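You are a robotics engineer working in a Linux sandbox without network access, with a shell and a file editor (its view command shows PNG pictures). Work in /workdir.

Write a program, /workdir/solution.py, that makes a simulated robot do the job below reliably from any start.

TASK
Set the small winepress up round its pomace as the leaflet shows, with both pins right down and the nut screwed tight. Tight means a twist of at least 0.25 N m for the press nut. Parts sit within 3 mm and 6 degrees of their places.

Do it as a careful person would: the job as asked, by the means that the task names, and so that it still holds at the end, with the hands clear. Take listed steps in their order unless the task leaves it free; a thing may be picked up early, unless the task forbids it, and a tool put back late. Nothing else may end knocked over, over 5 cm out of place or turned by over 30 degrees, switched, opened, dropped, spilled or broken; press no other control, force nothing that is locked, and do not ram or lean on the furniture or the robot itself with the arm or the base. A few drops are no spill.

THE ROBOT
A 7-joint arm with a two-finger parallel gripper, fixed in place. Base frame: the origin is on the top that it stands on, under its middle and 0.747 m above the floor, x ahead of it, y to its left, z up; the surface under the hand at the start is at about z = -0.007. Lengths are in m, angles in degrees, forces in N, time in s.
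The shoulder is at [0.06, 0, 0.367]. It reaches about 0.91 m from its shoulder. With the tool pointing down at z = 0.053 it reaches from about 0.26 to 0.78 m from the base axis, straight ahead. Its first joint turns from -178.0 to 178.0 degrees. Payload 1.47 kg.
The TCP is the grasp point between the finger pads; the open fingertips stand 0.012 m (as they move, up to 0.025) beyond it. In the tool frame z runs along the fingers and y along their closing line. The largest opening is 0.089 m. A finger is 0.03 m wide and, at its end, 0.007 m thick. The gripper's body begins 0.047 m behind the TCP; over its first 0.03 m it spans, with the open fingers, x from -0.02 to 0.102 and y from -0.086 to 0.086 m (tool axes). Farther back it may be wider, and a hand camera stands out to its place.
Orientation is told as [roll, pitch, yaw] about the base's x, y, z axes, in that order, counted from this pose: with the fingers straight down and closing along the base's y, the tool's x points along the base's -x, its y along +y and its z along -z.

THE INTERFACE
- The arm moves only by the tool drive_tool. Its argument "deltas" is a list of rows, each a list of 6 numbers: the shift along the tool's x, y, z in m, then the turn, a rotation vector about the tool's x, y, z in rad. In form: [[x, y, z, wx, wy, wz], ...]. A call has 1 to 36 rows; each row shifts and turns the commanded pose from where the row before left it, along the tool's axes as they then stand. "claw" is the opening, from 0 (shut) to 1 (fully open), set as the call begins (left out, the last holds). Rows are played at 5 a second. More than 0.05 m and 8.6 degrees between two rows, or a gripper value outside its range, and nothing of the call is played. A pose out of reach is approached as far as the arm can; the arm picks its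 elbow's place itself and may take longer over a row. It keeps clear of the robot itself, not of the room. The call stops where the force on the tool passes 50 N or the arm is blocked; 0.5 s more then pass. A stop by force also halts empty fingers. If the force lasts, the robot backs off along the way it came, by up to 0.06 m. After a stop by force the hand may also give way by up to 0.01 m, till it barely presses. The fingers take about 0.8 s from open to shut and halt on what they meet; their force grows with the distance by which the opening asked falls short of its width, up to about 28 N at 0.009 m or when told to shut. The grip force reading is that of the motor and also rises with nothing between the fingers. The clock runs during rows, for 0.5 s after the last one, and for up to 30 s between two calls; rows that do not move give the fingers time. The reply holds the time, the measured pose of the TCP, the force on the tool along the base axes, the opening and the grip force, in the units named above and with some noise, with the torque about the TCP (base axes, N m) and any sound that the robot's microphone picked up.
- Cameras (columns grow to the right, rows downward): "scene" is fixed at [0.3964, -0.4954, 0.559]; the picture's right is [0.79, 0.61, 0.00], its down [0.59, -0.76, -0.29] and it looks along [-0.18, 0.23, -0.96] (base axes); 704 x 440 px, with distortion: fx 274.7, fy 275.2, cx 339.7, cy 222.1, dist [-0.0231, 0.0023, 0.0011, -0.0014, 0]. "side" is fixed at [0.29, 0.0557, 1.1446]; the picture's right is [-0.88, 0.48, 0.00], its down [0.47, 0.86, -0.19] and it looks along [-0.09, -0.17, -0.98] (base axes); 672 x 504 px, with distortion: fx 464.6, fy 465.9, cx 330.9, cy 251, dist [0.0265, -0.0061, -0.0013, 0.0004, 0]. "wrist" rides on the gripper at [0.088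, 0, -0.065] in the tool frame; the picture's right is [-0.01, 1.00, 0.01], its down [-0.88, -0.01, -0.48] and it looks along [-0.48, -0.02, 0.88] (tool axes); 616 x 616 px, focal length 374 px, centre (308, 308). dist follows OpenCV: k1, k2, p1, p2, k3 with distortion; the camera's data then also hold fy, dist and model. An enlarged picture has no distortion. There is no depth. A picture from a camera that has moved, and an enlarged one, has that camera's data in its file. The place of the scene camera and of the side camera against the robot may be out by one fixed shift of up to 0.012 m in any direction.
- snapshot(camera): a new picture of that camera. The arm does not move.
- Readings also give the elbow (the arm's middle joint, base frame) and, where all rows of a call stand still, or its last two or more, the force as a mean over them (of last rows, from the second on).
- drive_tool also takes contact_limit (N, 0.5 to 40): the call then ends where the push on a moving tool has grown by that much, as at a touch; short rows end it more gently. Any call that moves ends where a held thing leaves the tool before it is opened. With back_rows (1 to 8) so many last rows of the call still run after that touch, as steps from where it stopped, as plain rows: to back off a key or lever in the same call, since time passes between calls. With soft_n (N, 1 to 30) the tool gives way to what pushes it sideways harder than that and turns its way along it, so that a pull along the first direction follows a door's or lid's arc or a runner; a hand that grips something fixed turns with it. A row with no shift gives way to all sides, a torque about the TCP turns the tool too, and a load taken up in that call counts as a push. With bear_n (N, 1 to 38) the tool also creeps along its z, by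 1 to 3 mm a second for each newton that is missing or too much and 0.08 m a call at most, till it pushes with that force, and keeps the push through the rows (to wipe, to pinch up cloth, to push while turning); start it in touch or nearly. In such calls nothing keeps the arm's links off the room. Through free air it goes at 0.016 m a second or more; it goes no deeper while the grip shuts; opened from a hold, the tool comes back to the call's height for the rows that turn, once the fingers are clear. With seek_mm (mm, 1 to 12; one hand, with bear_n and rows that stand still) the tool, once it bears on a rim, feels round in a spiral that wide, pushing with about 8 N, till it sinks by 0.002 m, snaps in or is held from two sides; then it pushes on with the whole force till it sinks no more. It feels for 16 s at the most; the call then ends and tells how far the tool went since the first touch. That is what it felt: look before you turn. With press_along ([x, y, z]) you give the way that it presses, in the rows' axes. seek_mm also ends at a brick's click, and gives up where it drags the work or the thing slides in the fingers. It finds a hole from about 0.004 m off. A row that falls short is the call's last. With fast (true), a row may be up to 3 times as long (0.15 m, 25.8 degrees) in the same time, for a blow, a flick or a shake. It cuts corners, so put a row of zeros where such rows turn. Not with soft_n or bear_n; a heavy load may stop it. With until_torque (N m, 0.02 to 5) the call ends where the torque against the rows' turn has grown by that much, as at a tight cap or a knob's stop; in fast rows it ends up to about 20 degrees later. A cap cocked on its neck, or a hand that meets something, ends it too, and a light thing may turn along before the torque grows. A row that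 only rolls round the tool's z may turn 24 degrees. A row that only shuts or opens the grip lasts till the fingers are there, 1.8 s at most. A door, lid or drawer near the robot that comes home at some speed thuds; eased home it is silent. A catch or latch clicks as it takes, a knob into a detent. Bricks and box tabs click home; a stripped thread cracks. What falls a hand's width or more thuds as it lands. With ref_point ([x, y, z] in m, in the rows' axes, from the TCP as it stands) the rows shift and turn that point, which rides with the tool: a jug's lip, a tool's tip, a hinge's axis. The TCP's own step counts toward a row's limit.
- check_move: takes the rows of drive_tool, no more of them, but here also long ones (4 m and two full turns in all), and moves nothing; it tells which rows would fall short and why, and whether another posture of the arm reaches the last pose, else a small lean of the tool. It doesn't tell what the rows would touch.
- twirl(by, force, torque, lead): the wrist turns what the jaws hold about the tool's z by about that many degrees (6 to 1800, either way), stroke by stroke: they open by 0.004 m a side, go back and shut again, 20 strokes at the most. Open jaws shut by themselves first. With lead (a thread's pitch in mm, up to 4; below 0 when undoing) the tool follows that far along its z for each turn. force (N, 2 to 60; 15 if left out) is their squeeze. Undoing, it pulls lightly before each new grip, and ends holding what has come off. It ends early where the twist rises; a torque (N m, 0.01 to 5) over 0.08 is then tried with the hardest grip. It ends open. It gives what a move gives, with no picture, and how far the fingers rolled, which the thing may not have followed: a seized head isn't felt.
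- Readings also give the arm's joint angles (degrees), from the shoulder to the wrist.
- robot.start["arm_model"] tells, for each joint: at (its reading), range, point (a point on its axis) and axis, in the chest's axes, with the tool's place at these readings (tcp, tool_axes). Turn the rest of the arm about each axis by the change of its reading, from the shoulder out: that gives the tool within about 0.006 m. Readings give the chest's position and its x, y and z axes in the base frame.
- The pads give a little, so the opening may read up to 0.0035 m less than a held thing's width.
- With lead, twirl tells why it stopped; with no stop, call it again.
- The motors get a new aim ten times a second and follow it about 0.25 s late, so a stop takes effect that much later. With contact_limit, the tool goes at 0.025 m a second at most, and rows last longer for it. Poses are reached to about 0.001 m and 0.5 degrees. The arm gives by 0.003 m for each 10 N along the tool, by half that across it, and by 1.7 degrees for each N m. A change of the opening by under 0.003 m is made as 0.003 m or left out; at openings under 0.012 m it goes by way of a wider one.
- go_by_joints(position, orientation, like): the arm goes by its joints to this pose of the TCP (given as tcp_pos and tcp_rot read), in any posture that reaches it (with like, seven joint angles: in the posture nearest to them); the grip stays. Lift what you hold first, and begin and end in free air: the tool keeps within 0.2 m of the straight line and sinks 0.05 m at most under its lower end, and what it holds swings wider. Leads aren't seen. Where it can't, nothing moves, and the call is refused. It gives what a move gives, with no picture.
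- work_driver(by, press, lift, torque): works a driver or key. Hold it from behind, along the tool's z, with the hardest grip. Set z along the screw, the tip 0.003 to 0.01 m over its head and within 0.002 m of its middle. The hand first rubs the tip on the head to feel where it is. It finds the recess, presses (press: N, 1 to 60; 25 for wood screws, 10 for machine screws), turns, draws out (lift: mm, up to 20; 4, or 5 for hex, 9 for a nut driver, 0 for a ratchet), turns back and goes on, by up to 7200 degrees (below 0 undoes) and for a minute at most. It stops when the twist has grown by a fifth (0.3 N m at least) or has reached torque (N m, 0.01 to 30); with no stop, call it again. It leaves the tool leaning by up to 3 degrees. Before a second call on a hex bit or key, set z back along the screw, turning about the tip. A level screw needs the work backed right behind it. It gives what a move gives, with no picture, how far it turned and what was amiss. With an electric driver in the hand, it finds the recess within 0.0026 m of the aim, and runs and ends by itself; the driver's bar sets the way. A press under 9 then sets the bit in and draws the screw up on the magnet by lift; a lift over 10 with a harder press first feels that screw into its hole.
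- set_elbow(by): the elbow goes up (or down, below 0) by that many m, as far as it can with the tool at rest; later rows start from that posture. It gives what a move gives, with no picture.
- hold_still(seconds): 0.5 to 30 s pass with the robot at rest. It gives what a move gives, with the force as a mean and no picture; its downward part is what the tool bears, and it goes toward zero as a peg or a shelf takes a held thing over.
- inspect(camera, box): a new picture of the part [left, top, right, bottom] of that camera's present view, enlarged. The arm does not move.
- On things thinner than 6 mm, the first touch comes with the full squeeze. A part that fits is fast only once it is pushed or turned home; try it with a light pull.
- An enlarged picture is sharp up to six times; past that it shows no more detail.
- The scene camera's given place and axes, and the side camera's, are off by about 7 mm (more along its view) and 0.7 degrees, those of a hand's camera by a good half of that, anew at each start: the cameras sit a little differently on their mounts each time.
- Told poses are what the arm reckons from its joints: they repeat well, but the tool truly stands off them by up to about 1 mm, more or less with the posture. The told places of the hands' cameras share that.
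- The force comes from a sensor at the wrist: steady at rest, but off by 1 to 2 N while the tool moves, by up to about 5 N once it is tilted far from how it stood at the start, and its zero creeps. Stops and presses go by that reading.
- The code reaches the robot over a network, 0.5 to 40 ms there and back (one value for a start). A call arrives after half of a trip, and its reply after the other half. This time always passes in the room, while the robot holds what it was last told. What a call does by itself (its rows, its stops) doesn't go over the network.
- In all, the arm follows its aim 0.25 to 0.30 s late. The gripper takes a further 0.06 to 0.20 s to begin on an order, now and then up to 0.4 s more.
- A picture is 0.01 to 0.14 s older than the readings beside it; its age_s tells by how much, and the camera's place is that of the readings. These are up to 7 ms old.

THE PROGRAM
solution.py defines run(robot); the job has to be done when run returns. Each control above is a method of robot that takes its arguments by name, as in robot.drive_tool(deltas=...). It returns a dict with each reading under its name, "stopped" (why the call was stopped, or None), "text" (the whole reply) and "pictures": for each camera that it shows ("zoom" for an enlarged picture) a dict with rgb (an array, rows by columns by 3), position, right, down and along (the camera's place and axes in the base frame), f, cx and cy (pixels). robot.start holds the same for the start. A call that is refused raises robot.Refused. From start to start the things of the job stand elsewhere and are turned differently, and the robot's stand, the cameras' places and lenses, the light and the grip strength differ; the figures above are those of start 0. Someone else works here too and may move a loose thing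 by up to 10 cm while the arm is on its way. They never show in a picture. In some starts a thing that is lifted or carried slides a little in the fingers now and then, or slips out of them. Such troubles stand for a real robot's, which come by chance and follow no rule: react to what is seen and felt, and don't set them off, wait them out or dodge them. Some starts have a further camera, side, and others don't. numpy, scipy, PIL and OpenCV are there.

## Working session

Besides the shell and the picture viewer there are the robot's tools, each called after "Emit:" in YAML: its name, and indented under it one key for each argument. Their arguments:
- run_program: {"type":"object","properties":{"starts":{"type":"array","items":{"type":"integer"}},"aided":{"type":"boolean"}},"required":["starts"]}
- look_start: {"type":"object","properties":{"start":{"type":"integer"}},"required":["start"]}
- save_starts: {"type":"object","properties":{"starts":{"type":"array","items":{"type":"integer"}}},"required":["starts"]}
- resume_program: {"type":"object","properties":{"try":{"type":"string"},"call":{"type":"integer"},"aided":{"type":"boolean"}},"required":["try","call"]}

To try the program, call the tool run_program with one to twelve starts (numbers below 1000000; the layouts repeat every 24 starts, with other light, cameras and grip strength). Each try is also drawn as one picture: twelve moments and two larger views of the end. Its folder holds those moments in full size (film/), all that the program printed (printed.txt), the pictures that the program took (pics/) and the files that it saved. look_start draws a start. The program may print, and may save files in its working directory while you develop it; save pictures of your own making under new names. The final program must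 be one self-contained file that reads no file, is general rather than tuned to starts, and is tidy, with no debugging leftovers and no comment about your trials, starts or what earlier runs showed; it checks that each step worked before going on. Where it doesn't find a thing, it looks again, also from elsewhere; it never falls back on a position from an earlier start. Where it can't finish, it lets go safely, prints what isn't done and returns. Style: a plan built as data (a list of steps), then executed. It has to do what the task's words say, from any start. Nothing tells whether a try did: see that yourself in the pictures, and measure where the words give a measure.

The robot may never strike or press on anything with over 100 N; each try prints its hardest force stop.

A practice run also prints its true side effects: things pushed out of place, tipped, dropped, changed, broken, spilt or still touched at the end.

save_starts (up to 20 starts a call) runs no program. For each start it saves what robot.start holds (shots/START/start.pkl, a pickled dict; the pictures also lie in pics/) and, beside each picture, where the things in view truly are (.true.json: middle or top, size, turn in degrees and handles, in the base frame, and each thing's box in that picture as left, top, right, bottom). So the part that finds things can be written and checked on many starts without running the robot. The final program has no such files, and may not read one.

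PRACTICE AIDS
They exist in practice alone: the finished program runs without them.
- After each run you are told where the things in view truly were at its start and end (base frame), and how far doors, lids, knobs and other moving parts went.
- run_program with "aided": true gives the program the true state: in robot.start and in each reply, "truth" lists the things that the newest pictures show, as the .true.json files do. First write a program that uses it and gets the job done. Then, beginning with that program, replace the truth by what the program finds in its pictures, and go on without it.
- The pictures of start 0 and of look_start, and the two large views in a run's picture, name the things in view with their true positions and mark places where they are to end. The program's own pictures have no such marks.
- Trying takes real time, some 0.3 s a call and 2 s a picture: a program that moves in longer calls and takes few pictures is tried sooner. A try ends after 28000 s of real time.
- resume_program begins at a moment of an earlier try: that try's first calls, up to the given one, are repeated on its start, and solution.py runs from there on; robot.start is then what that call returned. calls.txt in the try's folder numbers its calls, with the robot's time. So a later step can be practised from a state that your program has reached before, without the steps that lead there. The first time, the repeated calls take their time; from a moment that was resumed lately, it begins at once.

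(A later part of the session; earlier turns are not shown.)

Emit:
run_program:
  starts: [123,124,125,126,127,128]

```text
start 123: the program ran to its end; ended at 939 s after 572 calls; force stops 0; side effects: none; picture: runs/035_start123/film.png
truly, at the start (base frame, m): press base middle [0.323, -0.071, 0.101], turned -100.0 degrees; cage half middle [0.448, 0.159, 0.047], turned -110.0 degrees; cage half middle [0.353, -0.277, 0.047], turned -154.0 degrees; locking pin middle [0.398, -0.442, 0.056], turned -104.0 degrees; locking pin middle [0.444, -0.432, 0.056], turned -97.0 degrees; half-moon board middle [0.293, 0.187, 0.014], turned -138.0 degrees; press block middle [0.503, 0.448, 0.009], turned -86.0 degrees; half-moon board middle [0.168, -0.414, 0.014], turned -171.0 degrees; press block middle [0.334, 0.311, 0.009], turned 170.0 degrees; pressure plate middle [0.081, -0.214, 0.006], turned 61.0 degrees; press nut middle [0.123, 0.268, 0.007], turned 97.0 degrees; leaflet middle [0.662, -0.093, 0.124], turned -81.0 degrees
truly, at the end (base frame, m): press base middle [0.323, -0.071, 0.101], turned -100.0 degrees; cage half middle [0.281, -0.064, 0.092], turned -100.0 degrees; cage half middle [0.342, -0.075, 0.092], turned 80.0 degrees; locking pin middle [0.297, -0.153, 0.099], turned -21.0 degrees; locking pin middle [0.326, 0.015, 0.099], turned -55.0 degrees; half-moon board middle [0.341, -0.074, 0.134], turned 80.0 degrees; press block middle [0.306, -0.096, 0.145], turned -100.0 degrees; half-moon board middle [0.283, -0.065, 0.134], turned -100.0 degrees; press block middle [0.316, -0.041, 0.145], turned -101.0 degrees; pressure plate middle [0.311, -0.068, 0.176], turned -145.0 degrees; press nut middle [0.311,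 -0.069, 0.205], turned -63.0 degrees
Looking again: the cage half is not where it was
The press is set up and its nut is tight.

start 124: the program ran to its end; ended at 1125 s after 658 calls; force stops 0; side effects: none; picture: runs/035_start124/film.png
truly, at the start (base frame, m): press base middle [0.324, -0.03, 0.102], turned -80.0 degrees; cage half middle [0.439, 0.283, 0.048], turned -175.0 degrees; cage half middle [0.507, -0.361, 0.048], turned 15.0 degrees; locking pin middle [0.285, -0.393, 0.057], turned -140.0 degrees; locking pin middle [0.317, -0.433, 0.057], turned -95.0 degrees; half-moon board middle [0.158, 0.138, 0.015], turned -85.0 degrees; press block middle [0.3, 0.338, 0.01], turned -62.0 degrees; half-moon board middle [0.072, -0.255, 0.015], turned -167.0 degrees; press block middle [0.416, 0.392, 0.01], turned 179.0 degrees; pressure plate middle [0.257, -0.242, 0.007], turned -84.0 degrees; press nut middle [0.16, 0.265, 0.008], turned 38.0 degrees
truly, at the end (base frame, m): press base middle [0.324, -0.03, 0.102], turned -80.0 degrees; cage half middle [0.281, -0.038, 0.093], turned -80.0 degrees; cage half middle [0.342, -0.027, 0.093], turned 100.0 degrees; locking pin middle [0.297, 0.052, 0.1], turned 117.0 degrees; locking pin middle [0.326, -0.116, 0.1], turned -19.0 degrees; half-moon board middle [0.341, -0.027, 0.135], turned 100.0 degrees; press block middle [0.317, -0.059, 0.146], turned 101.0 degrees; half-moon board middle [0.283, -0.038, 0.135], turned -80.0 degrees; press block middle [0.308, -0.004, 0.146], turned -80.0 degrees; pressure plate middle [0.313, -0.032, 0.177], turned -88.0 degrees; press nut middle [0.312, -0.032, 0.206], turned -12.0 degrees; leaflet middle [0.564, -0.071, 0.125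], turned -92.0 degrees
The press is set up and its nut is tight.

start 125: the program ran to its end; ended at 729 s after 296 calls; force stops 0; side effects: none; picture: runs/035_start125/film.png
truly, at the start (base frame, m): press base middle [0.329, -0.22, 0.108], turned -77.0 degrees; cage half middle [0.389, 0.119, 0.054], turned 2.0 degrees; cage half middle [0.372, -0.474, 0.054], turned -61.0 degrees; locking pin middle [0.213, -0.663, 0.063], turned -82.0 degrees; locking pin middle [0.264, -0.658, 0.063], turned -53.0 degrees; half-moon board middle [0.352, -0.012, 0.021], turned 133.0 degrees; press block middle [0.172, 0.303, 0.016], turned -119.0 degrees; half-moon board middle [0.18, 0.112, 0.021], turned -133.0 degrees; press block middle [0.413, 0.253, 0.016], turned -139.0 degrees; pressure plate middle [0.018, -0.403, 0.013], turned -166.0 degrees; press nut middle [0.178, -0.523, 0.014], turned -120.0 degrees
truly, at the end (base frame, m): press base middle [0.329, -0.22, 0.108], turned -77.0 degrees; cage half middle [0.286, -0.229, 0.099], turned -76.0 degrees; cage half middle [0.347, -0.215, 0.099], turned 104.0 degrees; locking pin middle [0.337, -0.304, 0.106], turned 4.0 degrees; locking pin middle [0.296, -0.139, 0.106], turned -117.0 degrees; half-moon board middle [0.301, -0.061, 0.021], turned 154.0 degrees; press block middle [0.172, 0.303, 0.016], turned -119.0 degrees; half-moon board middle [0.18, 0.112, 0.021], turned -133.0 degrees; press block middle [0.413, 0.253, 0.016], turned -139.0 degrees; pressure plate middle [0.018, -0.403, 0.013], turned -166.0 degrees; press nut middle [0.178, -0.523, 0.014], turned -120.0 degrees; leaflet middle [0.654, -0.199, 0.131], turned -81.0 degrees; pin block middle [0.239, -0.66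, 0.019], turned 8.0 degrees
Looking again: the cage half is not where it was
Looking again: the hand cannot get at the board
Looking again: the hand cannot get at the board
Looking again: the hand cannot get at the board
Looking again: the hand cannot get at the board
Looking again: the hand cannot get at the board
Looking again: the hand cannot get at the board
Looking again: the hand cannot get at the board
Looking again: the hand cannot get at the board
Looking again: the hand cannot get at the board
Looking again: the hand cannot get at the board
Looking again: the hand cannot get at the board
Looking again: the hand cannot get at the board
Not done: boards, blocks, plate, nut

start 126: the program ran to its end; ended at 1563 s after 949 calls; force stops 0; side effects: none; picture: runs/035_start126/film.png
truly, at the start (base frame, m): press base middle [0.446, -0.095, 0.106], turned -48.0 degrees; cage half middle [0.327, 0.173, 0.052], turned -23.0 degrees; cage half middle [0.706, -0.156, 0.052], turned -52.0 degrees; locking pin middle [0.836, -0.289, 0.061], turned -39.0 degrees; locking pin middle [0.868, -0.25, 0.061], turned -39.0 degrees; half-moon board middle [0.213, 0.18, 0.019], turned -57.0 degrees; press block middle [0.444, 0.241, 0.014], turned -177.0 degrees; half-moon board middle [0.582, -0.438, 0.019], turned 76.0 degrees; press block middle [0.17, 0.309, 0.014], turned -176.0 degrees; pressure plate middle [0.506, -0.276, 0.011], turned 46.0 degrees; press nut middle [0.234, -0.003, 0.012], turned 111.0 degrees; leaflet middle [0.733, 0.182, 0.129], turned -62.0 degrees
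truly, at the end (base frame, m): press base middle [0.446, -0.096, 0.106], turned -48.0 degrees; cage half middle [0.46, -0.082, 0.097], turned 132.0 degrees; cage half middle [0.413, -0.124, 0.097], turned -48.0 degrees; locking pin middle [0.493, -0.166, 0.104], turned 82.0 degrees; locking pin middle [0.379, -0.04, 0.104], turned -63.0 degrees; half-moon board middle [0.415, -0.123, 0.139], turned -48.0 degrees; press block middle [0.455, -0.126, 0.15], turned -48.0 degrees; half-moon board middle [0.458, -0.085, 0.139], turned 132.0 degrees; press block middle [0.419, -0.083, 0.149], turned -48.0 degrees; pressure plate middle [0.436, -0.103, 0.18], turned 2.0 degrees; press nut middle [0.436, -0.104, 0.209], turned 109.0 degrees; leaflet middle [0.733, 0.182, 0.129], turned -62.0 degrees
Looking again: the board is not where it was
The press is set up and its nut is tight.

start 127: the program ran to its end; ended at 1164 s after 696 calls; force stops 0; side effects: none; picture: runs/035_start127/film.png
truly, at the start (base frame, m): press base middle [0.284, 0.018, 0.101], turned -68.0 degrees; cage half middle [0.352, 0.346, 0.047], turned -121.0 degrees; cage half middle [0.423, -0.265, 0.047], turned 112.0 degrees; locking pin middle [0.303, -0.436, 0.056], turned -99.0 degrees; locking pin middle [0.355, -0.446, 0.056], turned -135.0 degrees; half-moon board middle [0.26, -0.297, 0.014], turned 107.0 degrees; press block middle [0.053, 0.448, 0.009], turned -1.0 degrees; half-moon board middle [0.326, 0.19, 0.014], turned -178.0 degrees; press block middle [0.301, 0.517, 0.009], turned 63.0 degrees; pressure plate middle [0.121, -0.217, 0.006], turned -93.0 degrees; press nut middle [0.101, 0.297, 0.007], turned -96.0 degrees; leaflet middle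 [0.614, -0.035, 0.124], turned -85.0 degrees
truly, at the end (base frame, m): press base middle [0.284, 0.018, 0.101], turned -68.0 degrees; cage half middle [0.244, 0.002, 0.092], turned -68.0 degrees; cage half middle [0.302, 0.026, 0.092], turned 112.0 degrees; locking pin middle [0.242, 0.093, 0.099], turned 171.0 degrees; locking pin middle [0.304, -0.065, 0.099], turned -17.0 degrees; half-moon board middle [0.246, 0.003, 0.134], turned -68.0 degrees; press block middle [0.263, 0.04, 0.145], turned -68.0 degrees; half-moon board middle [0.301, 0.024, 0.134], turned 113.0 degrees; press block middle [0.284, -0.013, 0.144], turned -69.0 degrees; pressure plate middle [0.273, 0.013, 0.175], turned 45.0 degrees; press nut middle [0.273, 0.014, 0.204], turned 175.0 degrees
Looking again: the fingers do not hold the block
Looking again: the fingers do not hold the block
The press is set up and its nut is tight.

start 128: the program ran to its end; ended at 950 s after 577 calls; force stops 0; side effects: none; picture: runs/035_start128/film.png
truly, at the start (base frame, m): press base middle [0.29, -0.138, 0.102], turned -85.0 degrees; cage half middle [0.449, 0.155, 0.048], turned 5.0 degrees; cage half middle [0.439, -0.447, 0.048], turned -15.0 degrees; locking pin middle [0.389, -0.553, 0.058], turned -93.0 degrees; locking pin middle [0.439, -0.564, 0.058], turned -58.0 degrees; half-moon board middle [0.286, -0.374, 0.016], turned 169.0 degrees; press block middle [0.332, 0.386, 0.01], turned -51.0 degrees; half-moon board middle [0.178, 0.207, 0.016], turned -139.0 degrees; press block middle [0.296, 0.191, 0.01], turned -40.0 degrees; pressure plate middle [0.1, -0.323, 0.007], turned -5.0 degrees; press nut middle [0.239, 0.085, 0.008], turned -111.0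 degrees; leaflet middle [0.66, -0.129, 0.126], turned -88.0 degrees
truly, at the end (base frame, m): press base middle [0.29, -0.138, 0.102], turned -85.0 degrees; cage half middle [0.246, -0.142, 0.093], turned -84.0 degrees; cage half middle [0.31, -0.136, 0.093], turned 95.0 degrees; locking pin middle [0.269, -0.055, 0.1], turned 165.0 degrees; locking pin middle [0.286, -0.223, 0.1], turned 47.0 degrees; half-moon board middle [0.306, -0.136, 0.136], turned 95.0 degrees; press block middle [0.28, -0.168, 0.146], turned 95.0 degrees; half-moon board middle [0.248, -0.142, 0.136], turned -85.0 degrees; press block middle [0.275, -0.113, 0.146], turned -84.0 degrees; pressure plate middle [0.277, -0.14, 0.177], turned 90.0 degrees; press nut middle [0.277, -0.139, 0.206], turned 104.0 degrees; leaflet middle [0.66, -0.129, 0.126], turned -88.0 degrees
Looking again: the arm was stopped
Looking again: the fingers do not hold the board
The press is set up and its nut is tight.
```

View /workdir/runs/035_start125/film.png

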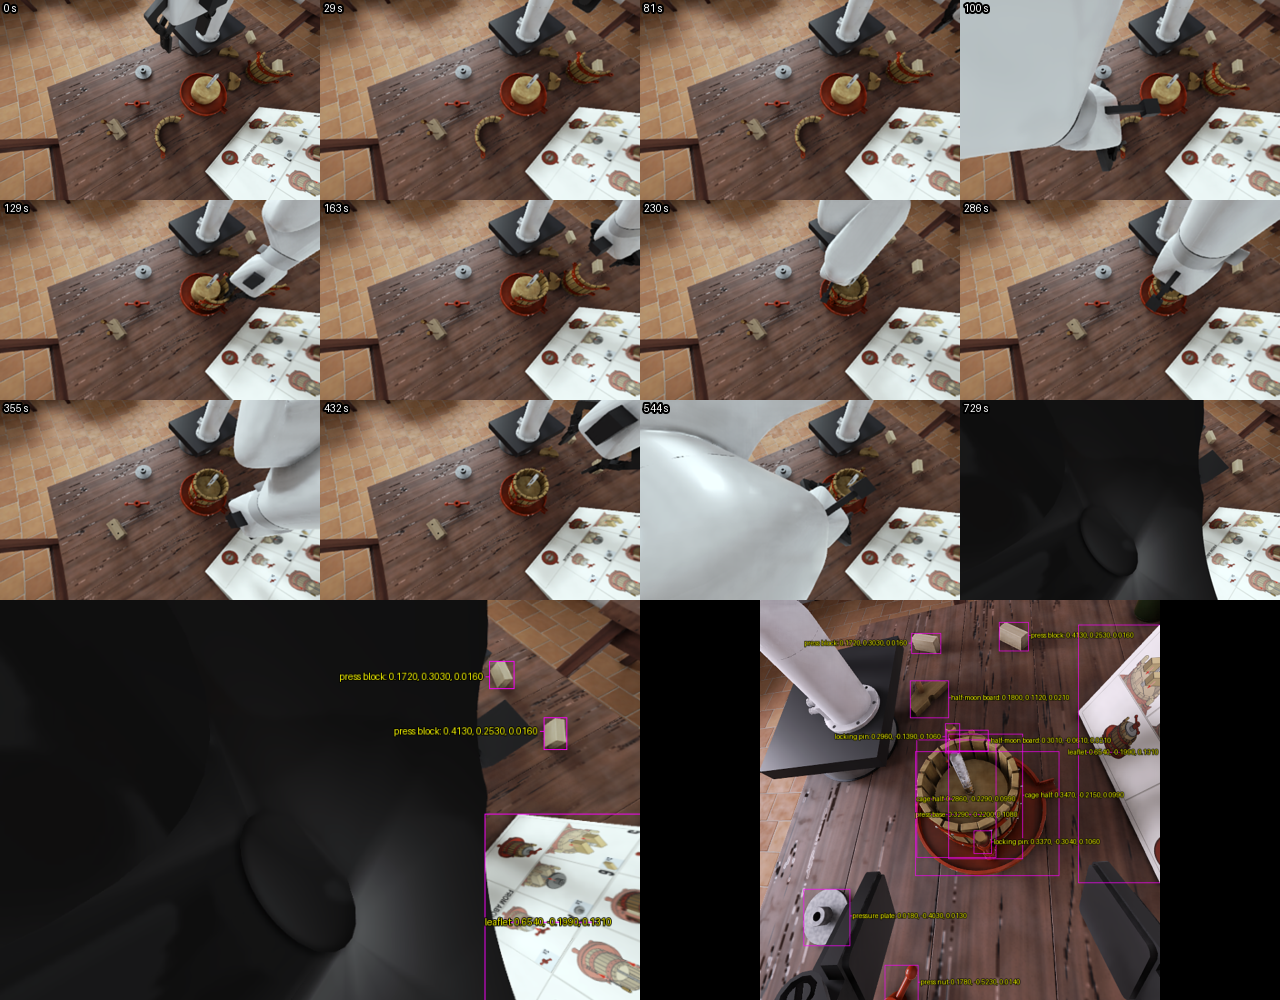

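```bash
cd /workdir && cat src/b_models.py
```

```text
# ---------------------------------------------------------------- the hand

DOWN = turn("x", 180)
WIDEST = 89.0
FINGER_HULLS = 10
CAMERA = np.array([0.088, 0.0, -0.065])


def fingertip(opening):
    """How far the fingertips stand beyond the TCP (mm) at this opening (mm): they swing on 55 mm links."""
    return np.sqrt(55.0 ** 2 - (opening / 2 - 9.0) ** 2) - 30.0


@lru_cache(maxsize=None)
def hand_solids(opening):
    """Corners of the fingers, the palm, the wrist and the camera in the tool's axes (mm)."""
    half, tip = opening / 2, fingertip(opening)
    swing = np.degrees(np.arcsin(35.5 / 55) - np.arcsin((half - 9) / 55))
    joint = box([-15, 15], [half + 6, half + 18], [tip - 52, tip - 41])
    knuckle = [[x, y, z] for x in (-7, 7) for y, z in ((0, -6), (50, 13), (53, 22), (42, 45), (31, 38))]
    finger = [box([-16, 16], [half, half + 7], [tip - 40, tip]),
              box([-9, 9], [half + 7, half + 14], [tip - 42, tip - 8.5]),
              np.vstack([joint, joint + [0, 15, -15]]),
              np.vstack([joint, box([-15, 15], [14, 26], [-76])]),
              apply(turn("x", swing), knuckle) + [0, 35, -91]]
    palm = np.vstack([box([-23, 23], [-52, 52], [-47]), box([-38, 38], [-50, 50], [-130, -150])])
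    camera = box([70, 116], [-20, 20], [-104, -60])
    bracket = np.vstack([box([30], [-8, 8], [-135, -115]), box([85], [-12, 12], [-100, -80])])
    return (finger + [corners * [1, -1, 1] for corners in finger]
            + [palm, camera, bracket, box([-59, -30], [-18, 18], [-123, -81]), box([-42, 42], [-42, 42], [-250, -150])])


@lru_cache(maxsize=None)
def hand_corners(opening):
    return np.vstack(hand_solids(opening)) * MM


@lru_cache(maxsize=None)
def hand_hulls(opening):
    return [planes_of(ConvexHull(corners * MM)) for corners in hand_solids(opening)]


@lru_cache(maxsize=None)
def hand_cloud(opening):
    return Shape([("grey", corners) for corners in hand_solids(opening)], step=16.0).coarse


def stand_shape():
    """The robot's own plate, foot and camera pole."""
    solids = [box([-138, 140], [-131, 218], [72, 100]), lathe([(116, 0), (116, 72)]),
              lathe([(68, 100), (68, 430)], 60), lathe([(25, 100), (25, 600)], -100, 170)]
    return Shape([("grey", corners) for corners in solids], step=8.0)


# ---------------------------------------------------------------- the parts

TRAY_FLOOR, POMACE_TOP, SPINDLE_TOP, SOCKET_X = 45.0, 119.5, 218.0, 85.0
HALF_HEIGHT, TOP_LUG = 110.0, 99.5
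PIN_SHAFT, PIN_LENGTH = 96.4, 119.0
BOARD_HEIGHT, BLOCK_HEIGHT, BLOCK_X, PLATE_HEIGHT = 15.5, 34.0, 28.0, 28.0


def base_marks():
    """The sockets and the spout, which tell how the base is turned."""
    sockets = (SOCKET_X, -SOCKET_X)
    solids = [("red", lathe([(8.9, TRAY_FLOOR - 1), (8.9, 60.8)], x)) for x in sockets]
    solids += [("red", box([9 * side, 12 * side], [111, 137.6], [40, 52.8])) for side in (1, -1)]
    return solids, [arc(3.5, 60.8, x, sides=12) for x in sockets]


def base_shape():
    solids, lines = base_marks()
    solids += [("steel", lathe([(7, POMACE_TOP), (7, 212.5), (4.1, SPINDLE_TOP)]))]
    lines += [arc(radius, 58.7, start=95, end=445, sides=72) for radius in (113, 107.8)]
    lines += [arc(54.8, POMACE_TOP, sides=36)]
    fillers = [("red", lathe([(113, 40), (113, TRAY_FLOOR)], sides=36)),
               ("wood", lathe([(57, TRAY_FLOOR), (57, 105), (54.6, POMACE_TOP)], sides=24))]
    fillers += [("red", np.vstack([arc(radius, z, start=a, end=a + 15, sides=1) for radius in (108.8, 113)
                                   for z in (TRAY_FLOOR, 58.6)])) for a in np.arange(97.5, 440, 15)]
    return Shape(solids, lines, fillers, step=3.0)


def half_shape():
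    stave = np.vstack([box([62], [-9.4, 9.4], [0, HALF_HEIGHT]), box([70.2], [-10.5, 10.5], [0, HALF_HEIGHT])])
    lugs = [(1, 24.8), (1, 90.0), (-1, 34.4), (-1, TOP_LUG)]
    hoops = [(18.0, 34.4), (83.5, TOP_LUG)]
    solids = [("wood", apply(turn("z", angle), stave)) for angle in range(10, 180, 20)]
    solids += [("red", lathe([(8.7, z - 6.5), (8.7, z)], side * SOCKET_X)) for side, z in lugs]
    lines = [arc(3.7, z, side * SOCKET_X, sides=12) for side, z in lugs]
    lines += [line for low, high in hoops
              for line in (arc(73, low, end=180, sides=27), arc(71.4, high, end=180, sides=9))]
    fillers = [("red", np.vstack([arc(73, z, start=angle, end=angle + 20, sides=3) for z in hoop]
                                 + [arc(71, z, start=angle, end=angle + 20, sides=1) for z in hoop]))
               for hoop in hoops for angle in range(0, 180, 20)]
    web = [(72, 3), (79, 3), (83, 8), (67, 27)]
    fillers += [("red", np.vstack([box([side * x], [y], [z - 6.5, z]) for x, y in web])) for side, z in lugs]
    return Shape(solids, lines, fillers, step=3.0)


def board_shape():
    outline = [np.vstack([arc(57.9, z, start=1, end=179, sides=18)]) for z in (0, BOARD_HEIGHT)]
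    knob = lathe([(7.5, BOARD_HEIGHT), (7.5, 42.1), (5.6, 45)], y=38)
    return Shape([("wood", np.vstack(outline)), ("knob", knob)], [arc(9, BOARD_HEIGHT, start=10, end=170, sides=8)])


def nut_shape():
    bar = apply(turn("y", 90), lathe([(5.7, -54), (5.7, 54)], -21, sides=14))
    solids = [lathe([(16, 0), (16, 28)], sides=24), bar, ball(9.6, 54, 21), ball(9.6, -54, 21)]
    return Shape([("red", corners) for corners in solids], [arc(7.3, 28)])


def pin_shape():
    return Shape([("steel", lathe([(1.1, 0), (2.9, 5.3), (2.9, PIN_SHAFT)], sides=14)),
                  ("brass", lathe([(6.2, PIN_SHAFT), (7.9, 98.3), (7.9, 116.2), (6.15, PIN_LENGTH)]))])


@lru_cache(maxsize=None)
def pin_end(length):
    """The pointed end of a pin, in fine detail."""
    return Shape([("steel", lathe([(1.1, 0), (2.95, 5.3), (2.95, length)], sides=28))], [],
                 [("steel", lathe([(3.4, length - 1), (3.4, length + 1)]))], step=0.6)


def plate_shape():
    return Shape([("grey", lathe([(48, 0), (48, 6)], sides=48)),
                  ("grey", lathe([(15.5, 6), (15.5, PLATE_HEIGHT)], sides=24))], [arc(7.9, PLATE_HEIGHT)])


def leaflet_shape():
    """The slanting sheet and the room that its struts take."""
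    sheet = apply(turn("x", 60.5), box([-210.5, 210.5], [0, 302.5], [0, 3]))
    struts = np.vstack([box([-150, 150], [10, 190], [0]), box([-150, 150], [125], [210])])
    return Shape([("paper", sheet)], [], [("air", struts)], step=6.0)


def wooden_box(x, y, z, rounding=0.3):
    """A box whose rounded edges make it look a little smaller."""
    x, y = x / 2 - rounding, y / 2 - rounding
    return Shape([("wood", box([-x, x], [-y, y], [rounding, z - rounding]))])


# ---------------------------------------------------------------- how the parts are held

@dataclass(eq=False)
class Grip:
    """A way to hold a part: the tool's pose in the part's axes, the pinched point in the tool's, the width (mm).

    The cost grows as the hold gets less sure; a grip that does not lift serves to pull the part along the table.
    """
    tool: np.ndarray
    anchor: np.ndarray
    width: int
    cost: float
    lifts: bool = True

    @property
    def opening(self):
        return min(self.width + 10, int(WIDEST))

    @property
    def shows_point(self):
        """Whether the hand camera has the point of a pin so held in its picture, well clear of the pin's head."""
        in_picture = -0.9 < unit(inverse(self.tool)[:3, 3] - CAMERA)[0] < 0.14
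        return in_picture and not hidden(PIN.shape.hulls[1:], np.zeros((1, 3)), apply(self.tool, CAMERA), 2 * MM)[0]


def pinches(point, width, headings, leans, depth, aside=0.0, cost=0.0, axes=np.eye(4), lifts=True):
    """Grips on a point of a part, which lies depth from the fingertips and aside of their middle (mm).

    A heading is the side that the camera is on; a lean below zero brings the camera over the part.
    Both are counted from a hand that comes down the z of the given axes.
    """
    anchor = shift(aside * MM, 0, (fingertip(width) - depth) * MM)
    return [Grip(shift(*np.array(point) * MM) @ axes @ turn("z", heading) @ turn("y", lean) @ DOWN @ inverse(anchor),
                 anchor, width, cost + min((lean / 25) ** 2, 4), lifts) for heading in headings for lean in leans]


def half_grips():
    """By the top of a stave, or by an end stave between its lugs."""
    grips = []
    for angle in range(30, 151, 20):
        stave, headings, cost = turn("z", angle), (angle - 90, angle + 90), abs(angle - 90) / 15
        for lean in (-35, -26, -18, 18, 26, 35):
            grips += pinches(apply(stave, [65.8, 0, 101]), 12, headings, [lean], 10, lean / 10, cost + lean / 100)
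        for lean in (-52, 52):
            grips += pinches(apply(stave, [65.8, 0, 104]), 12, headings, [lean], 10, lean / 6, cost + 2)
    for (angle, heading, z), lean in itertools.product(((10, -80, 54), (170, -100, 64)), (58, 72, 108)):
        point = apply(turn("z", angle), [66.1, 0, z + (lean - 90) / 4])
        grips += pinches(point, 8, [heading], [lean], 3, cost=5)
        grips += pinches(point, 8, [heading + 180], [-lean], 3, cost=5)
    return grips


def pin_grips():
    """By the head, from above or, where the pin lies flat, with a corner of the pads; the shaft serves for pulling."""
    grips = (pinches((0, 0, 108), 16, [0], (0, -8, 8), 9, aside=-5)
             + pinches((0, 0, 112), 16, [0], (-35, -28, -20, 0, 20, 30), 3.5, cost=0.6)
             + pinches((0, 0, 110), 16, [0], (-68, -35, -20, -10), 7, aside=6, cost=0.4)
             + pinches((0, 0, 110), 16, [0], (18, 28, 34, 40), 7, aside=-7, cost=0.2))
    corners = [(32, 5, 13), (45, 3.7, 12.3), (58, 3, 11), (72, 2.7, 7.5), (87, 5, 0), (105, 2.7, -6)]
    for (lean, depth, aside), side in itertools.product(corners, (1, -1)):
        grips += pinches((0, 0, 107.5), 16, [0], [side * lean], depth, -side * aside, 2)
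    for z in (25, 50, 72):
        grips += pinches((0, 0, z), 6, (0, 180), [0], 0.9 + z / 20, cost=5 - z / 50, axes=turn("y", 87), lifts=False)
    for side in (1, -1):
        grips += pinches((0, 0, 10), 6, [0], [side * 130], 0.8, side * 15, 5, lifts=False)
    return grips


def board_grips():
    """By the knob, or by the faces where the board has fallen over."""
    headings, leans = range(0, 360, 15), (-55, -40, -30, -20, -10, 0, 10, 20, 30, 40)
    grips = pinches((0, 38, 36), 15, headings, leans, 7) + pinches((0, 38, 40), 15, headings, leans, 2, cost=1.5)
    for angle in (15, 40, 140, 165):
        rim = turn("z", angle - 90)
        grips += pinches(apply(rim, [0, 49, 7.7]), 15, (0, 180), (-25, 0, 25), 5, cost=6, axes=rim @ turn("x", -90))
    return grips


def block_grips():
    """By the ends or by the sides; the steep ones serve to turn the block over."""
    leans = (-35, -25, -15, -8, 0, 8, 15, 25, 35)
    return (pinches((0, 0, 28), 78, [0], leans, 4) + pinches((0, 0, 30), 78, [0], leans, 2, cost=0.7)
            + pinches((0, 0, 23), 24, [90], leans, 9, cost=0.3)
            + pinches((0, 0, 17), 78, [0], (-60, -45, -30, 30, 45, 60), -4, cost=2)
            + pinches((0, 24, 22), 24, [90], (0, 30, 45, 60), 4, cost=2)
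            + pinches((0, -24, 22), 24, [90], (0, -30, -45, -60), 4, cost=2)
            + pinches((3, 0, 17), 34, [90], (-35, -15, 0, 25), 2, cost=3, axes=turn("y", 90)))


def plate_grips():
    """By the hub."""
    return (pinches((0, 0, 19), 31, [0], (0, -8, 8), 9) + pinches((0, 0, 21), 31, [0], (-35, -25, -15, 15, 25, 35), 5)
            + pinches((0, 0, 23), 31, [0], [-55], 3, cost=2))


def nut_grips():
    """By the hub, or by a ball for pulling."""
    return (pinches((0, 0, 17), 31, [0], [0], 10)
            + pinches((0, 0, 19), 31, (0, -22, 22), (-45, -35, -25, -15, 15, 25, 35), 7)
            + pinches((0, 0, 8), 31, [0], (-145, -130, -115, 115, 130, 145), 4, cost=2)
            + pinches((54, 0, 21), 19, range(-30, 31, 15), (30, 45, 58), 4, 5, cost=4, lifts=False)
            + pinches((54, 0, 21), 19, range(150, 211, 15), (-30, -45, -58), 4, -5, cost=4, lifts=False))


@dataclass(eq=False)
class Kind:
    """A sort of thing. It looks the same after a turn by its symmetry; 0 stands for any turn.

    clarity is the share of its edges that a picture commonly shows.
    tumbles are the tilts in which it may come to rest, other than upright.
    A reversible thing is the same upside down; one made of staves looks much the same when turned by a stave's angle.
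    """
    name: str
    shape: Shape
    count: int
    symmetry: int
    clarity: float
    grips: list = field(default_factory=list)
    tumbles: list = field(default_factory=list)
    reversible: bool = False
    stave: int = 0

    @cached_property
    def turns(self):
        """The turns that leave the thing as it looks."""
        over = shift(z=2 * self.shape.middle[2]) @ turn("y", 180)
        return [turn("z", angle) @ side for side in [np.eye(4), over][:1 + self.reversible]
                for angle in range(0, 360, self.symmetry or 15)]

    @cached_property
    def aliases(self):
        return [turn("z", count * self.stave) for count in (1, -1, 2, -2) if self.stave]

    @cached_property
    def rests(self):
        return [np.eye(4)] + [turn(axis, angle) for axis, angle in self.tumbles]

    @cached_property
    def slants(self):
        """Tilts all round, some twenty degrees apart."""
        return [turn("y", tilt) @ turn("z", side) for tilt in range(0, 101 if self.reversible else 181, 20)
                for side in np.linspace(0, self.symmetry, 2 + int(self.symmetry * np.sin(np.radians(tilt)) / 24))[:-1]]


BASE = Kind("press base", base_shape(), 1, 360, 0.85)
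LEAFLET = Kind("leaflet", leaflet_shape(), 1, 360, 0.8)
HALF = Kind("cage half", half_shape(), 2, 360, 0.75, half_grips(), [("x", -90), ("x", 90), ("x", 180)], stave=20)
PIN = Kind("pin", pin_shape(), 2, 0, 0.7, pin_grips(), [("y", 87)])
PIN_BLOCK = Kind("pin block", wooden_box(90, 40, 40), 1, 180, 0.9)
BOARD = Kind("board", board_shape(), 2, 360, 0.8, board_grips(), [("x", 137), ("x", 90)])
BLOCK = Kind("block", wooden_box(24, 78, BLOCK_HEIGHT), 2, 180, 0.95, block_grips(), [("y", 90), ("x", 90)], True)
PLATE = Kind("plate", plate_shape(), 1, 0, 0.8, plate_grips(), [("x", 180)])
NUT = Kind("nut", nut_shape(), 1, 180, 0.8, nut_grips(), [("x", 171), ("x", 90)])
KINDS = [BASE, LEAFLET, HALF, BOARD, PLATE, NUT, PIN_BLOCK, BLOCK, PIN]
```

```bash
cd /workdir && sed -n 85,400p src/d_find.py; ls dev; cat dev/trace.py
```

```text
    @property
    def pose(self):
        return self.local if self.holder is None else self.holder.pose @ self.local

    @pose.setter
    def pose(self, pose):
        self.local = pose if self.holder is None else inverse(self.holder.pose) @ pose

    @property
    def freedom(self):
        """How far the thing may be off where it was last seen or set down."""
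        if self.kind is PIN and tilt_of(self.pose) < 10:
            return (1.1, 1.1, 1.0, 0.5, 0.5, 0.1) if self.holder else (3, 3, 0.5, 2, 2, 0.1)
        return (2, 2, 0.7, 0.7, 0.7, 2) if self.holder else STANDING

    @property
    def clarity(self):
        """A pin is plain to see in the fingers; in its place it shows little but its head, which mirrors the room."""
        if self.kind is PIN and isinstance(self.holder, Arm):
            return 0.92
        return self.kind.clarity * (0.75 if self.kind is PIN and self.seat is not None else 1)

    def give_to(self, holder):
        pose, self.holder = self.pose, holder
        self.pose = pose


REACH_LOW, REACH_HIGH = np.array([-0.3, -1.0]), np.array([1.0, 1.0])
TALLEST = 0.32
# How well pictures bear a pose out: enough to keep it, to accept a new one, to look no further.
THERE, FOUND, SURE = 0.6, 0.7, 0.92
# The likely errors (3 x mm, 3 x degrees) of a thing that stands, lies anyhow, is held fast, has moved in the fingers.
STANDING, FREE = (4, 4, 0.3, 0.1, 0.1, 3), (4, 4, 4, 6, 6, 6)
PINCHED, LOOSE = (2, 0.3, 2, 0.8, 4, 3), (3, 0.9, 4, 4, 8, 5)
# How a thing may have swung or slid between the pads.
SLIPS = np.array([turn("y", angle) for angle in range(-70, 71, 7)]
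                 + [shift(x, 0, z) @ turn("y", angle) for far, angle in ((8, 0), (16, 0), (24, 0), (6, -14), (6, 14))
                    for x, z, _ in arc(far, 0, sides=2 + far // 2)[1:] * MM])
# The middle of the upper lugs over a pin's seat, and how a pin hangs in them if it has passed outside the lower ones.
LUGS = shift(z=0.089)
ASTRAY = [LUGS @ turn("z", angle) @ turn("y", -11.5) @ inverse(LUGS) for angle in range(-100, 101, 25)]


class Scene:
    """What is known of the table: its height, the things on it, and the space that may hold others."""

    def __init__(self):
        self.table = -0.005
        self.things = []
        self.lost = [Thing(kind, shift(0.4)) for kind in KINDS for _ in range(kind.count)]
        self.stand = stand_shape()
        self.unknown = cKDTree(np.empty((0, 3)))

    def all_of(self, kind):
        return [thing for thing in self.things if thing.kind is kind]

    def besides(self, *left_out):
        return [(self.stand, np.eye(4))] + [(thing.shape, thing.pose) for thing in self.things if thing not in left_out]

    def cloud(self, *left_out):
        return np.vstack([apply(pose, shape.cloud) for shape, pose in self.besides(*left_out)])

    def lose(self, thing):
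        thing.give_to(None)
        thing.seat = None
        self.things.remove(thing)
        self.lost = sorted([*self.lost, thing], key=lambda thing: KINDS.index(thing.kind))

    def regain(self, thing):
        self.lost.remove(thing)
        self.things = sorted([*self.things, thing], key=lambda thing: KINDS.index(thing.kind))

    def measure(self, thing, views, freedom, frame=None, reaches=(10, 7, 5, 3, 2, 1.5), least=THERE):
        """Brings a thing's pose up to date; False if the pictures do not show it about there."""
        others, best, most = self.besides(thing), None, least
        frame = shift(*thing.middle) if frame is None else frame
        scale = twist_scale(freedom)
        nudges = 2 * np.diag(scale)[np.array(freedom) > 1]
        for nudge in [np.zeros(6), *nudges, *-nudges]:
            start = frame @ from_twist(nudge)
            pose = fit(thing.shape, start @ inverse(frame) @ thing.pose, views, freedom, others, reaches, start)
            change = norm(to_twist(inverse(frame) @ pose @ inverse(thing.pose) @ frame) / scale)
            merit = likeness(thing.shape, pose, views, others) / thing.clarity - 0.007 * min(change ** 2, 12)
            if merit > most:
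                best, most = pose, merit
            if most > SURE and len(views) > 1:
                break
        if best is not None:
            thing.pose = best
        return best is not None

    def track(self, thing, view, pinch):
        """Brings up to date how a held thing has slid or swung about the pinch; False if it is not to be seen."""
        others, local = self.besides(thing), inverse(pinch) @ thing.pose

        def slip(pose):
            return apart(pose @ inverse(local), pinch)

        def merit(pose):
            distance, angle = slip(pose)
            return likeness(thing.shape, pose, [view], others) / thing.clarity - min(20 * distance, 0.12) - angle / 500

        self.measure(thing, [view], PINCHED, pinch)
        if merit(thing.pose) < SURE or np.greater(slip(thing.pose), (2.5 * MM, 3)).any():
            poses = [fit(thing.shape, frame @ local, [view], LOOSE, others, (14, 10, 7, 5, 3, 2, 1.5), frame)
                     for frame in [thing.pose @ inverse(local), *pinch @ SLIPS]]
            thing.pose = max(thing.pose, *poses, key=lambda pose: max(merit(pose), THERE))
        return merit(thing.pose) > THERE

    def pin_holes(self):
        """The poses of a pin in the free holes of the pin block."""
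        holes = [block.pose @ shift(x, 0, 0.005) for block in self.all_of(PIN_BLOCK) for x in (-0.025, 0.025)]
        return [hole for hole in holes if all(apart(hole, pin.pose)[0] > 0.01 for pin in self.all_of(PIN))]

    def in_press(self, kind):
        """The poses that a part may have once it has been put into the press."""
        seats = [base.pose @ seat for base in self.all_of(BASE) for seat in SEATS.get(kind, [])]
        return seats + [seat @ miss for seat in seats for miss in ASTRAY if kind is PIN]

    def guesses(self, thing, search, close):
        """Lists of poses that a lost thing may have, the likelier lists first."""
        kind = thing.kind
        yield [thing.pose, *self.in_press(kind)]
        if kind is PIN:
            yield self.pin_holes()
        elif kind is LEAFLET:
            yield [pose @ shift(x) for pose in search.best(kind, kind.rests, 12) for x in np.linspace(-0.06, 0.06, 11)]
        else:
            yield search.best(kind, kind.rests[:1], 30)
        if kind.tumbles:
            yield search.best(kind, kind.rests[1:], 30)
        if kind.tumbles and close:
            yield [shift(z=-fall) @ thing.pose for fall in np.arange(0, thing.pose[2, 3] - self.table, 0.008)]
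            for height in (0.0, 0.045, 0.125, 0.02, 0.155, 0.07, 0.1, 0.18):
                yield search.best(kind, kind.slants, 16, height)

    def settle(self, kind, pose, views, close):
        """Fits a guess to the pictures, as lying flat on the table or else on a thing; None if it does neither."""
        shape, others = kind.shape, self.besides()
        if close:
            pose = fit(shape, pose, views, FREE, others, (8, 6, 4, 3, 2, 1.5))
            rolls = [turn("z", angle) for angle in range(-45, 46)] if kind.stave else kind.turns
            ups = np.array([(rest @ roll)[2, :3] for rest in kind.rests for roll in rolls]) @ pose[:3, :3].T
            up, middle = ups[ups[:, 2].argmax()], apply(pose, shape.middle)
            flat = shift(*middle[:2], self.table) @ shape.laid(from_twist([0, 0, 0, up[1], -up[0], 0]) @ pose)
            propped = up[2] < 0.998 or norm(apply(flat, shape.middle) - middle) > 2.5 * MM
            if propped and self.gaps(apply(pose, shape.cloud)).min() < 5 * MM:
                return pose
            if up[2] < 0.96 or norm(apply(flat, shape.middle) - middle) > 10 * MM:
                return None
            pose = flat
        return fit(shape, pose, views, STANDING, others, (6, 4, 3, 2))

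    def gaps(self, points, *left_out):
        """How far each point lies outside the known things."""
        return np.min([shape.distance(apply(inverse(pose), points)) for shape, pose in self.besides(*left_out)], axis=0)

    def under_stand(self, points):
        return self.stand.distance(points * [1, 1, 0] + [0, 0, 0.09]).min() < 0.008

    def roofed(self, thing):
        """Whether something keeps a thing from being lifted."""
        body = apply(thing.pose, thing.shape.cloud)
        if self.under_stand(body):
            return True
        for shape, pose in self.besides(thing):
            inside = [(shape.distance(apply(inverse(pose), body + [0, 0, rise])) < -2 * MM).sum()
                      for rise in np.arange(0, 0.06, 0.004)]
            if max(inside) > 3 and not inside[0]:
                return True
        return False

    def has_room(self, shape, pose):
        """Whether a shape that lies so is over the table and inside of no thing."""
        body = apply(pose, shape.cloud)
        return (self.gaps(body) < 0).mean() < 0.3 and body[:, 2].min() > self.table - 5 * MM

    def judge(self, kind, pose, views, close):
        """How well the pictures bear a guess out once it is fitted to them, and that fit."""
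        shape, others = kind.shape, self.besides()
        views = [view for view in views if view.covers(view.project(apply(pose, shape.coarse))).mean() > 0.4]
        if len(views) > close and paintwork(shape, pose, views, others) >= 0.3:
            pose = self.settle(kind, pose, views, close)
            if pose is not None and self.has_room(shape, pose):
                in_sight = sum(view.share(shape, pose, others) for view in views)
                return min(1.0, in_sight / 0.4) * likeness(shape, pose, views, others) / kind.clarity, pose
        return 0.0, None

    def find(self, thing, search, close):
        """Looks for a lost thing in pictures from afar, or in close ones, which show it at any slant too."""
        best, most = thing.pose, 0.0

        def consider(guess):
            nonlocal best, most
            merit, pose = self.judge(thing.kind, guess, search.views, close)
            if merit > most:
                best, most = pose, merit

        for guesses in self.guesses(thing, search, close):
            for guess in guesses:
                if most <= 1:
                    consider(guess)
            if most > (SURE if close else FOUND):
                break
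        for alias in thing.kind.aliases:
            consider(best @ alias)
        if most > FOUND or not close:
            thing.pose = best
        if most > FOUND:
            self.regain(thing)

    def carve(self, views):
        """Keeps as unknown the space through which no picture shows the table or a known thing."""
        cell, masks, points = 0.02, [], []
        size = ((REACH_HIGH - REACH_LOW) / cell).astype(int)
        for view in views:
            low, tall = (view.patch([apply(thing.pose, thing.shape.cloud) for thing in things], np.eye(4))
                         for things in (self.things, self.all_of(LEAFLET)))
            known = view.clear * (low - tall)
            mask = np.maximum(on_table(view, [other for other in views if other is not view], self.table), known)
            masks.append(blurred(mask, 10))
        free = False
        for z in self.table + np.arange(cell, TALLEST, cell):
            for view, mask in zip(views, masks):
                free |= view.plan(mask, np.r_[REACH_LOW, z], cell, size) > 0.7
            points += [np.r_[REACH_LOW + index * cell, z] for index in np.argwhere(~free.T)]
        points = np.array(points)
        self.unknown = cKDTree(points[cKDTree(self.stand.cloud[:, :2]).query(points[:, :2])[0] > 0.09])
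a.png
b.png
build.sh
cal0.py
cal1.py
cal2.py
cams.pkl
carve0.py
det0.py
det1.py
det2.py
dims.py
dims2.py
final_033.py
final_035.py
force.py
grips.py
held.py
hoop.py
j.py
judge.py
l.sh
lay.png
lay.py
leaf.png
lib.py
lib0.py
m.pkl
marg.py
meas.py
mont.py
pins.py
pinv.py
plan0.py
q.py
q.sh
route0.py
s.sh
scenes0.png
scenes1.png
src_v1
sub.py
sum.sh
surv.py
t1.py
t2.py
t3.py
t4.py
t5.py
t6.py
t7.py
t8.py
t9.py
tips.py
tr.py
trace.py
v1.py
v2.py
v3.py
v4.py
v5.py
why.py


# ======================= development tracing (not part of the final file)
import pickle, time, traceback, os
np.set_printoptions(suppress=True, precision=1, linewidth=200, floatmode='fixed')
_L = open('log.txt', 'w'); _S = dict(job=None, n=0, truth=[], k=0, step=None)
import re
def log(a): print(re.sub(r'(?<=\S) +', ' ', a).replace('[ ', '['), file=_L, flush=True)
def _tw(p):
    t = to_twist(p); return np.r_[t[:3] * 1000, np.degrees(t[3:])]
def _rel(p):
    j = _S['job']; q = inverse(j.base.pose) @ p if j and j.base else p
    return np.r_[q[:3, 3] * 1000, yaw_of(q), np.degrees(q[:2, 2])]
_KNOWN = ('t:', 'tcp_', 'contact_force', 'ft_torque', 'opening', 'finger_force', 'joint angles', 'elbow', 'joints allow', 'chest', 'mean force', 'truth')
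class _Robot:
    def __init__(s, r): s.r = r; s.start = r.start; s.Refused = r.Refused
    def __getattr__(s, name):
        f = getattr(s.r, name)
        def call(**kw):
            _S['n'] += 1
            try: r = f(**kw)
            except s.r.Refused as e: log(f"  #{_S['n']} {name} REFUSED {e}"); raise
            if 'truth' in r and name in ('snapshot', 'inspect'): _S['truth'] = r['truth']
            if name in ('snapshot', 'inspect'): _S['pic'] = _S['n']; return r
            extra = ' | '.join(l for l in r['text'].split('\n') if not l.startswith(_KNOWN))
            extra = extra.replace('the force on the tool changed by as much as was asked', 'touch').split('; the commanded pose')[0] + (' |' + extra.split('; the commanded pose')[1].split('|', 1)[1] if '; the commanded pose' in extra and '|' in extra.split('; the commanded pose')[1] else '')
            if name == 'check_move':
                if 'every row' not in extra: log(f"  #{_S['n']} check: {extra}")
                return r
            p = shift(*r['tcp_pos']); p[:3, :3] = Rotation.from_euler('xyz', r['tcp_rot'], degrees=True).as_matrix(); p = p @ turn('y', 180)
            j = _S['job']; o = {k: (round(v, 2) if isinstance(v, float) else v) for k, v in kw.items() if k not in ('deltas', 'position', 'orientation', 'like')}
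            w = ('H', _rel(p @ j.held.local)) if j and j.held and j.held.holder is j.arm else ('T', _rel(p @ DOWN))
            log(f"  #{_S['n']} {r['t']:.1f} {name[:2]}{len(kw.get('deltas', []))} {o or ''} {w[0]}{w[1]} F{r['contact_force']} Mz{r['ft_torque'][2]} o{r['opening']*1000:.1f} g{r['finger_force']:.0f} {[round(a) for a in r['joint angles']] if len(kw.get('deltas', 'x' * 9)) > 8 and 'contact_limit' not in kw else ''} {extra[:260]}".replace(', ', ',').replace('  ', ' ').replace('  ', ' ').replace("'", '').replace('contact_limit: ', 'cl'))
            return r
        return call
def _overlay(view, shape, pose, others, tag):
    im = np.ascontiguousarray(view.rgb[:, :, ::-1]); k = 1232 / im.shape[1]
    im = cv2.resize(im, None, fx=k, fy=k, interpolation=cv2.INTER_CUBIC)
    for u in (view.project(apply(pose, shape.points[view.edges(shape, pose, others)])) + .5) * k - .5:
        cv2.circle(im, (int(u[0] * 16), int(u[1] * 16)), 20, (0, 255, 0), -1, cv2.LINE_AA, 4)
    cv2.imwrite(f"m{_S['pic']:03d}_{tag}.jpg", im)
_init = Job.__init__
def _ji(s, robot): _init(s, robot); _S['job'] = s
Job.__init__ = _ji
_lk = likeness
def likeness(shape, pose, views, others=()):
    v = _lk(shape, pose, views, others); _S['last'] = (v, pose); return v
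def _truth(thing):
    c = apply(thing.pose, thing.shape.middle)
    T = [t for t in _S['truth'] if t['name'].endswith(thing.kind.name)]
    if not T: return ''
    t = min(T, key=lambda t: norm(c - t['centre']))
    return f"err{(c - t['centre']) * 1000} yaw{(yaw_of(thing.pose) - t['yaw'] + 90) % 180 - 90:.1f} tilt {tilt_of(thing.pose):.1f}/{t['tilt']}"
_me = Scene.measure
def _dump(s, thing, views, **k):
    j = _S['job']
    pickle.dump(dict(kind=thing.kind.name, held=thing.holder is j.arm, anchor=j.grip.anchor if j.grip else None, mount=j.arm.mount, truth=_S['truth'], table=s.table,
        views=[(getattr(w, 'number', 0), w.tool, w.opening) for w in views], others=[(t.kind.name, t.pose) for t in s.things if t is not thing], **k), _M); _M.flush()
def _measure(s, thing, views, *a, **k):
    j = _S['job']; before = thing.pose; ok = _me(s, thing, views, *a, **k); pose = thing.pose; v = _lk(thing.shape, pose, views, s.besides(thing))
    fr = j.arm.pose @ j.grip.anchor if thing.holder is j.arm else before
    d = _tw(inverse(fr) @ pose @ inverse(before) @ fr); odd = not ok or v < .68 or norm(d[:3]) > 1.5 or norm(d[3:]) > 2
    log(f"  {'PIC' if odd else 'pic'}{_S['pic']}x{len(views)} {thing.kind.name}{' (held)' if thing.holder is j.arm else ''} {'' if ok else 'FAIL '}{v:.2f} d={d} at{_rel(pose)} {_truth(thing)}")
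    if odd or len(views) == 1 and thing is not j.base: _overlay(views[-1], thing.shape, pose, s.besides(thing), thing.kind.name.replace(' ', ''))
    _dump(s, thing, views, before=before, after=pose, ok=ok, like=v, args=(a, k))
    return ok
_M = open('measures.pkl', 'wb')
Scene.measure = _measure
_fi = Scene.find
def _find(s, thing, search, close):
    before = thing.pose; t0 = time.process_time(); _fi(s, thing, search, close); ok = thing in s.things
    v = _lk(thing.shape, thing.pose, search.views, s.besides(thing))
    log(f"  {'FIND' if close or not ok else 'find'}{_S['pic']} {thing.kind.name} close={close} ok={ok} {v:.2f} at{_rel(thing.pose)} {_truth(thing)} cpu {time.process_time() - t0:.0f}")
    if close: _overlay(search.views[-1], thing.shape, thing.pose, s.besides(thing), 'find' + thing.kind.name.replace(' ', ''))
    if close: _dump(s, thing, search.views, before=before, after=thing.pose, ok=ok, like=v, find=True)
Scene.find = _find
_vi = View.__init__
def _view(s, *a): _vi(s, *a); s.number = _S.get('pic', 0); _S['view'] = s
View.__init__ = _view
def _wrap(cls, name, show=lambda r: ''):
    f = getattr(cls, name)
    def g(s, *a, **k):
        t0 = time.process_time()
        if cls is Job: log(f"{name} {[getattr(x, 'name', None) or getattr(getattr(x, 'kind', None), 'name', '') for x in a]} (next call {_S['n'] + 1})")
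        if name == 'advance': _save(s)
        try: r = f(s, *a, **k)
        except Trouble as e: log(f"!! {name}: {e}"); raise
        if cls is not Job: log(f"  {name} {show(r)} cpu {time.process_time() - t0:.1f}")
        return r
    setattr(cls, name, g)
def _save(s):
    T = s.scene.things
    pickle.dump(dict(table=s.scene.table, unknown=s.scene.unknown.data.astype(np.float16), mount=s.arm.mount, aim=s.arm.aim,
        things=[(t.kind.name, t.local, T.index(t.holder) if t.holder in T else None) for t in T]), open(f"state{_S['n']}.pkl", 'wb'))
for _n in ('advance', 'park', 'grasp', 'let_go', 'survey', 'seek', 'aside', 'recover'):
    if hasattr(Job, _n): _wrap(Job, _n)
_pol = lambda p: (_S['job'].kinematics.to_polar(p) * [1, 1000, 1000, 1, 1, 1]).round().astype(int)
for _n in ('choose', 'slide'): _wrap(Planner, _n, lambda m: 'None' if m is None else f"cost {m.cost:.1f} g{(m.thing.kind.grips + [m.grip]).index(m.grip)} w{m.grip.width} pick{_pol(m.thing.pose @ m.take @ m.grip.tool)} put{_pol(m.way[-1] @ m.put @ m.grip.tool)}")
_wrap(Planner, 'outlook', lambda p: str(_pol(p)))
_wrap(Planner, 'route', lambda r: str([(len(p), int(t), *_pol(p[-1])[:3].tolist()) for p, t in r]))
_mf = Job.inspect
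def _inspect(s, *things):
    _mf(s, *things)
    for t in things:
        m = min((s.misfit(t, seat) for step in PLAN if step.kind is t.kind for seat in step.seats), key=sum)
        log(f"VERIFY {t.kind.name} {m[0]:.1f}/{m[1]:.1f}{'' if t.seat is not None else ' NO'} n{sum(t.seat is not None for t in s.scene.things)}@{_S['n']}")
Job.inspect = _inspect
_tk = Scene.track
def _track(s, thing, view, pinch):
    before = thing.pose; t0 = time.process_time(); ok = _tk(s, thing, view, pinch); d = _tw(inverse(pinch) @ thing.pose @ inverse(before) @ pinch)
    if not ok or norm(d[:3]) > 2.5 or norm(d[3:]) > 3: log(f"SLID{_S['pic']} {thing.kind.name} {'' if ok else 'FAIL'} {norm(d[:3]):.0f}mm {norm(d[3:]):.0f}deg {_lk(thing.shape, thing.pose, [view], s.besides(thing)):.2f} e{_truth(thing)[3:].split(' yaw')[0]}")
    return ok
Scene.track = _track
_pp = pinpoint
def pinpoint(pose, view, pinch):
    p = _pp(pose, view, pinch); s = [round(support(pin_end(n), p, [view]), 2) for n in (14, 40)]; d = (inverse(pose) @ p)[:3, 3] * 1000
    log(f"  {'TIP' if p is pose or norm(d) > 1.5 else 'tip'}{_S['pic']} {s[0]}/{s[1]} d={d} at{_rel(p)}"); _overlay(view, pin_end(14), p, (), 'tip'); return p
_lo = Job.lower
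def _lower(s, seat, gap, slope=(0, 0)):
    if s.held.kind is PIN: log(f"  lead {np.array(slope) * 96.5}")
    return _lo(s, seat, gap, slope)
Job.lower = _lower
_run = run
_print = print
def print(*a, **k):
    if k or not isinstance(a[-1], Exception): _print(*a, **k)
def run(robot):
    try: _run(_Robot(robot))
    except Exception as e:
        log(traceback.format_exc()); print('ERR', repr(e))
    log(f'cpu {time.process_time():.0f} {_judge()}')
def _judge():
    T = _S['truth']; b = [t for t in T if t['name'] == 'press base']
    if not b: return ''
    B = shift(*b[0]['centre']) @ turn('z', b[0]['yaw']) @ shift(0, -.0125, 0); o = []
    W = {'cage half': (0, 32, -9), 'locking pin': (85, 0, -2), 'half-moon board': (0, 29.5, 33), 'press block': (28, 0, 44), 'pressure plate': (0, 0, 75), 'press nut': (0, 0, 104)}
    for n, w in W.items():
        for t in T:
            if t['name'] == n:
                p = apply(inverse(B), t['centre']) * 1000; p[:2] = abs(p[:2]); a = max(t['tilt'], abs((t['yaw'] - b[0]['yaw'] + 90) % 180 - 90) * (w[2] in (-9, 33, 44)))
                o.append(f"{norm(p - w):.1f}" + (f"/{a:.0f}deg" if a > 2 else ''))
    return 'END ' + ' '.join(o)
```

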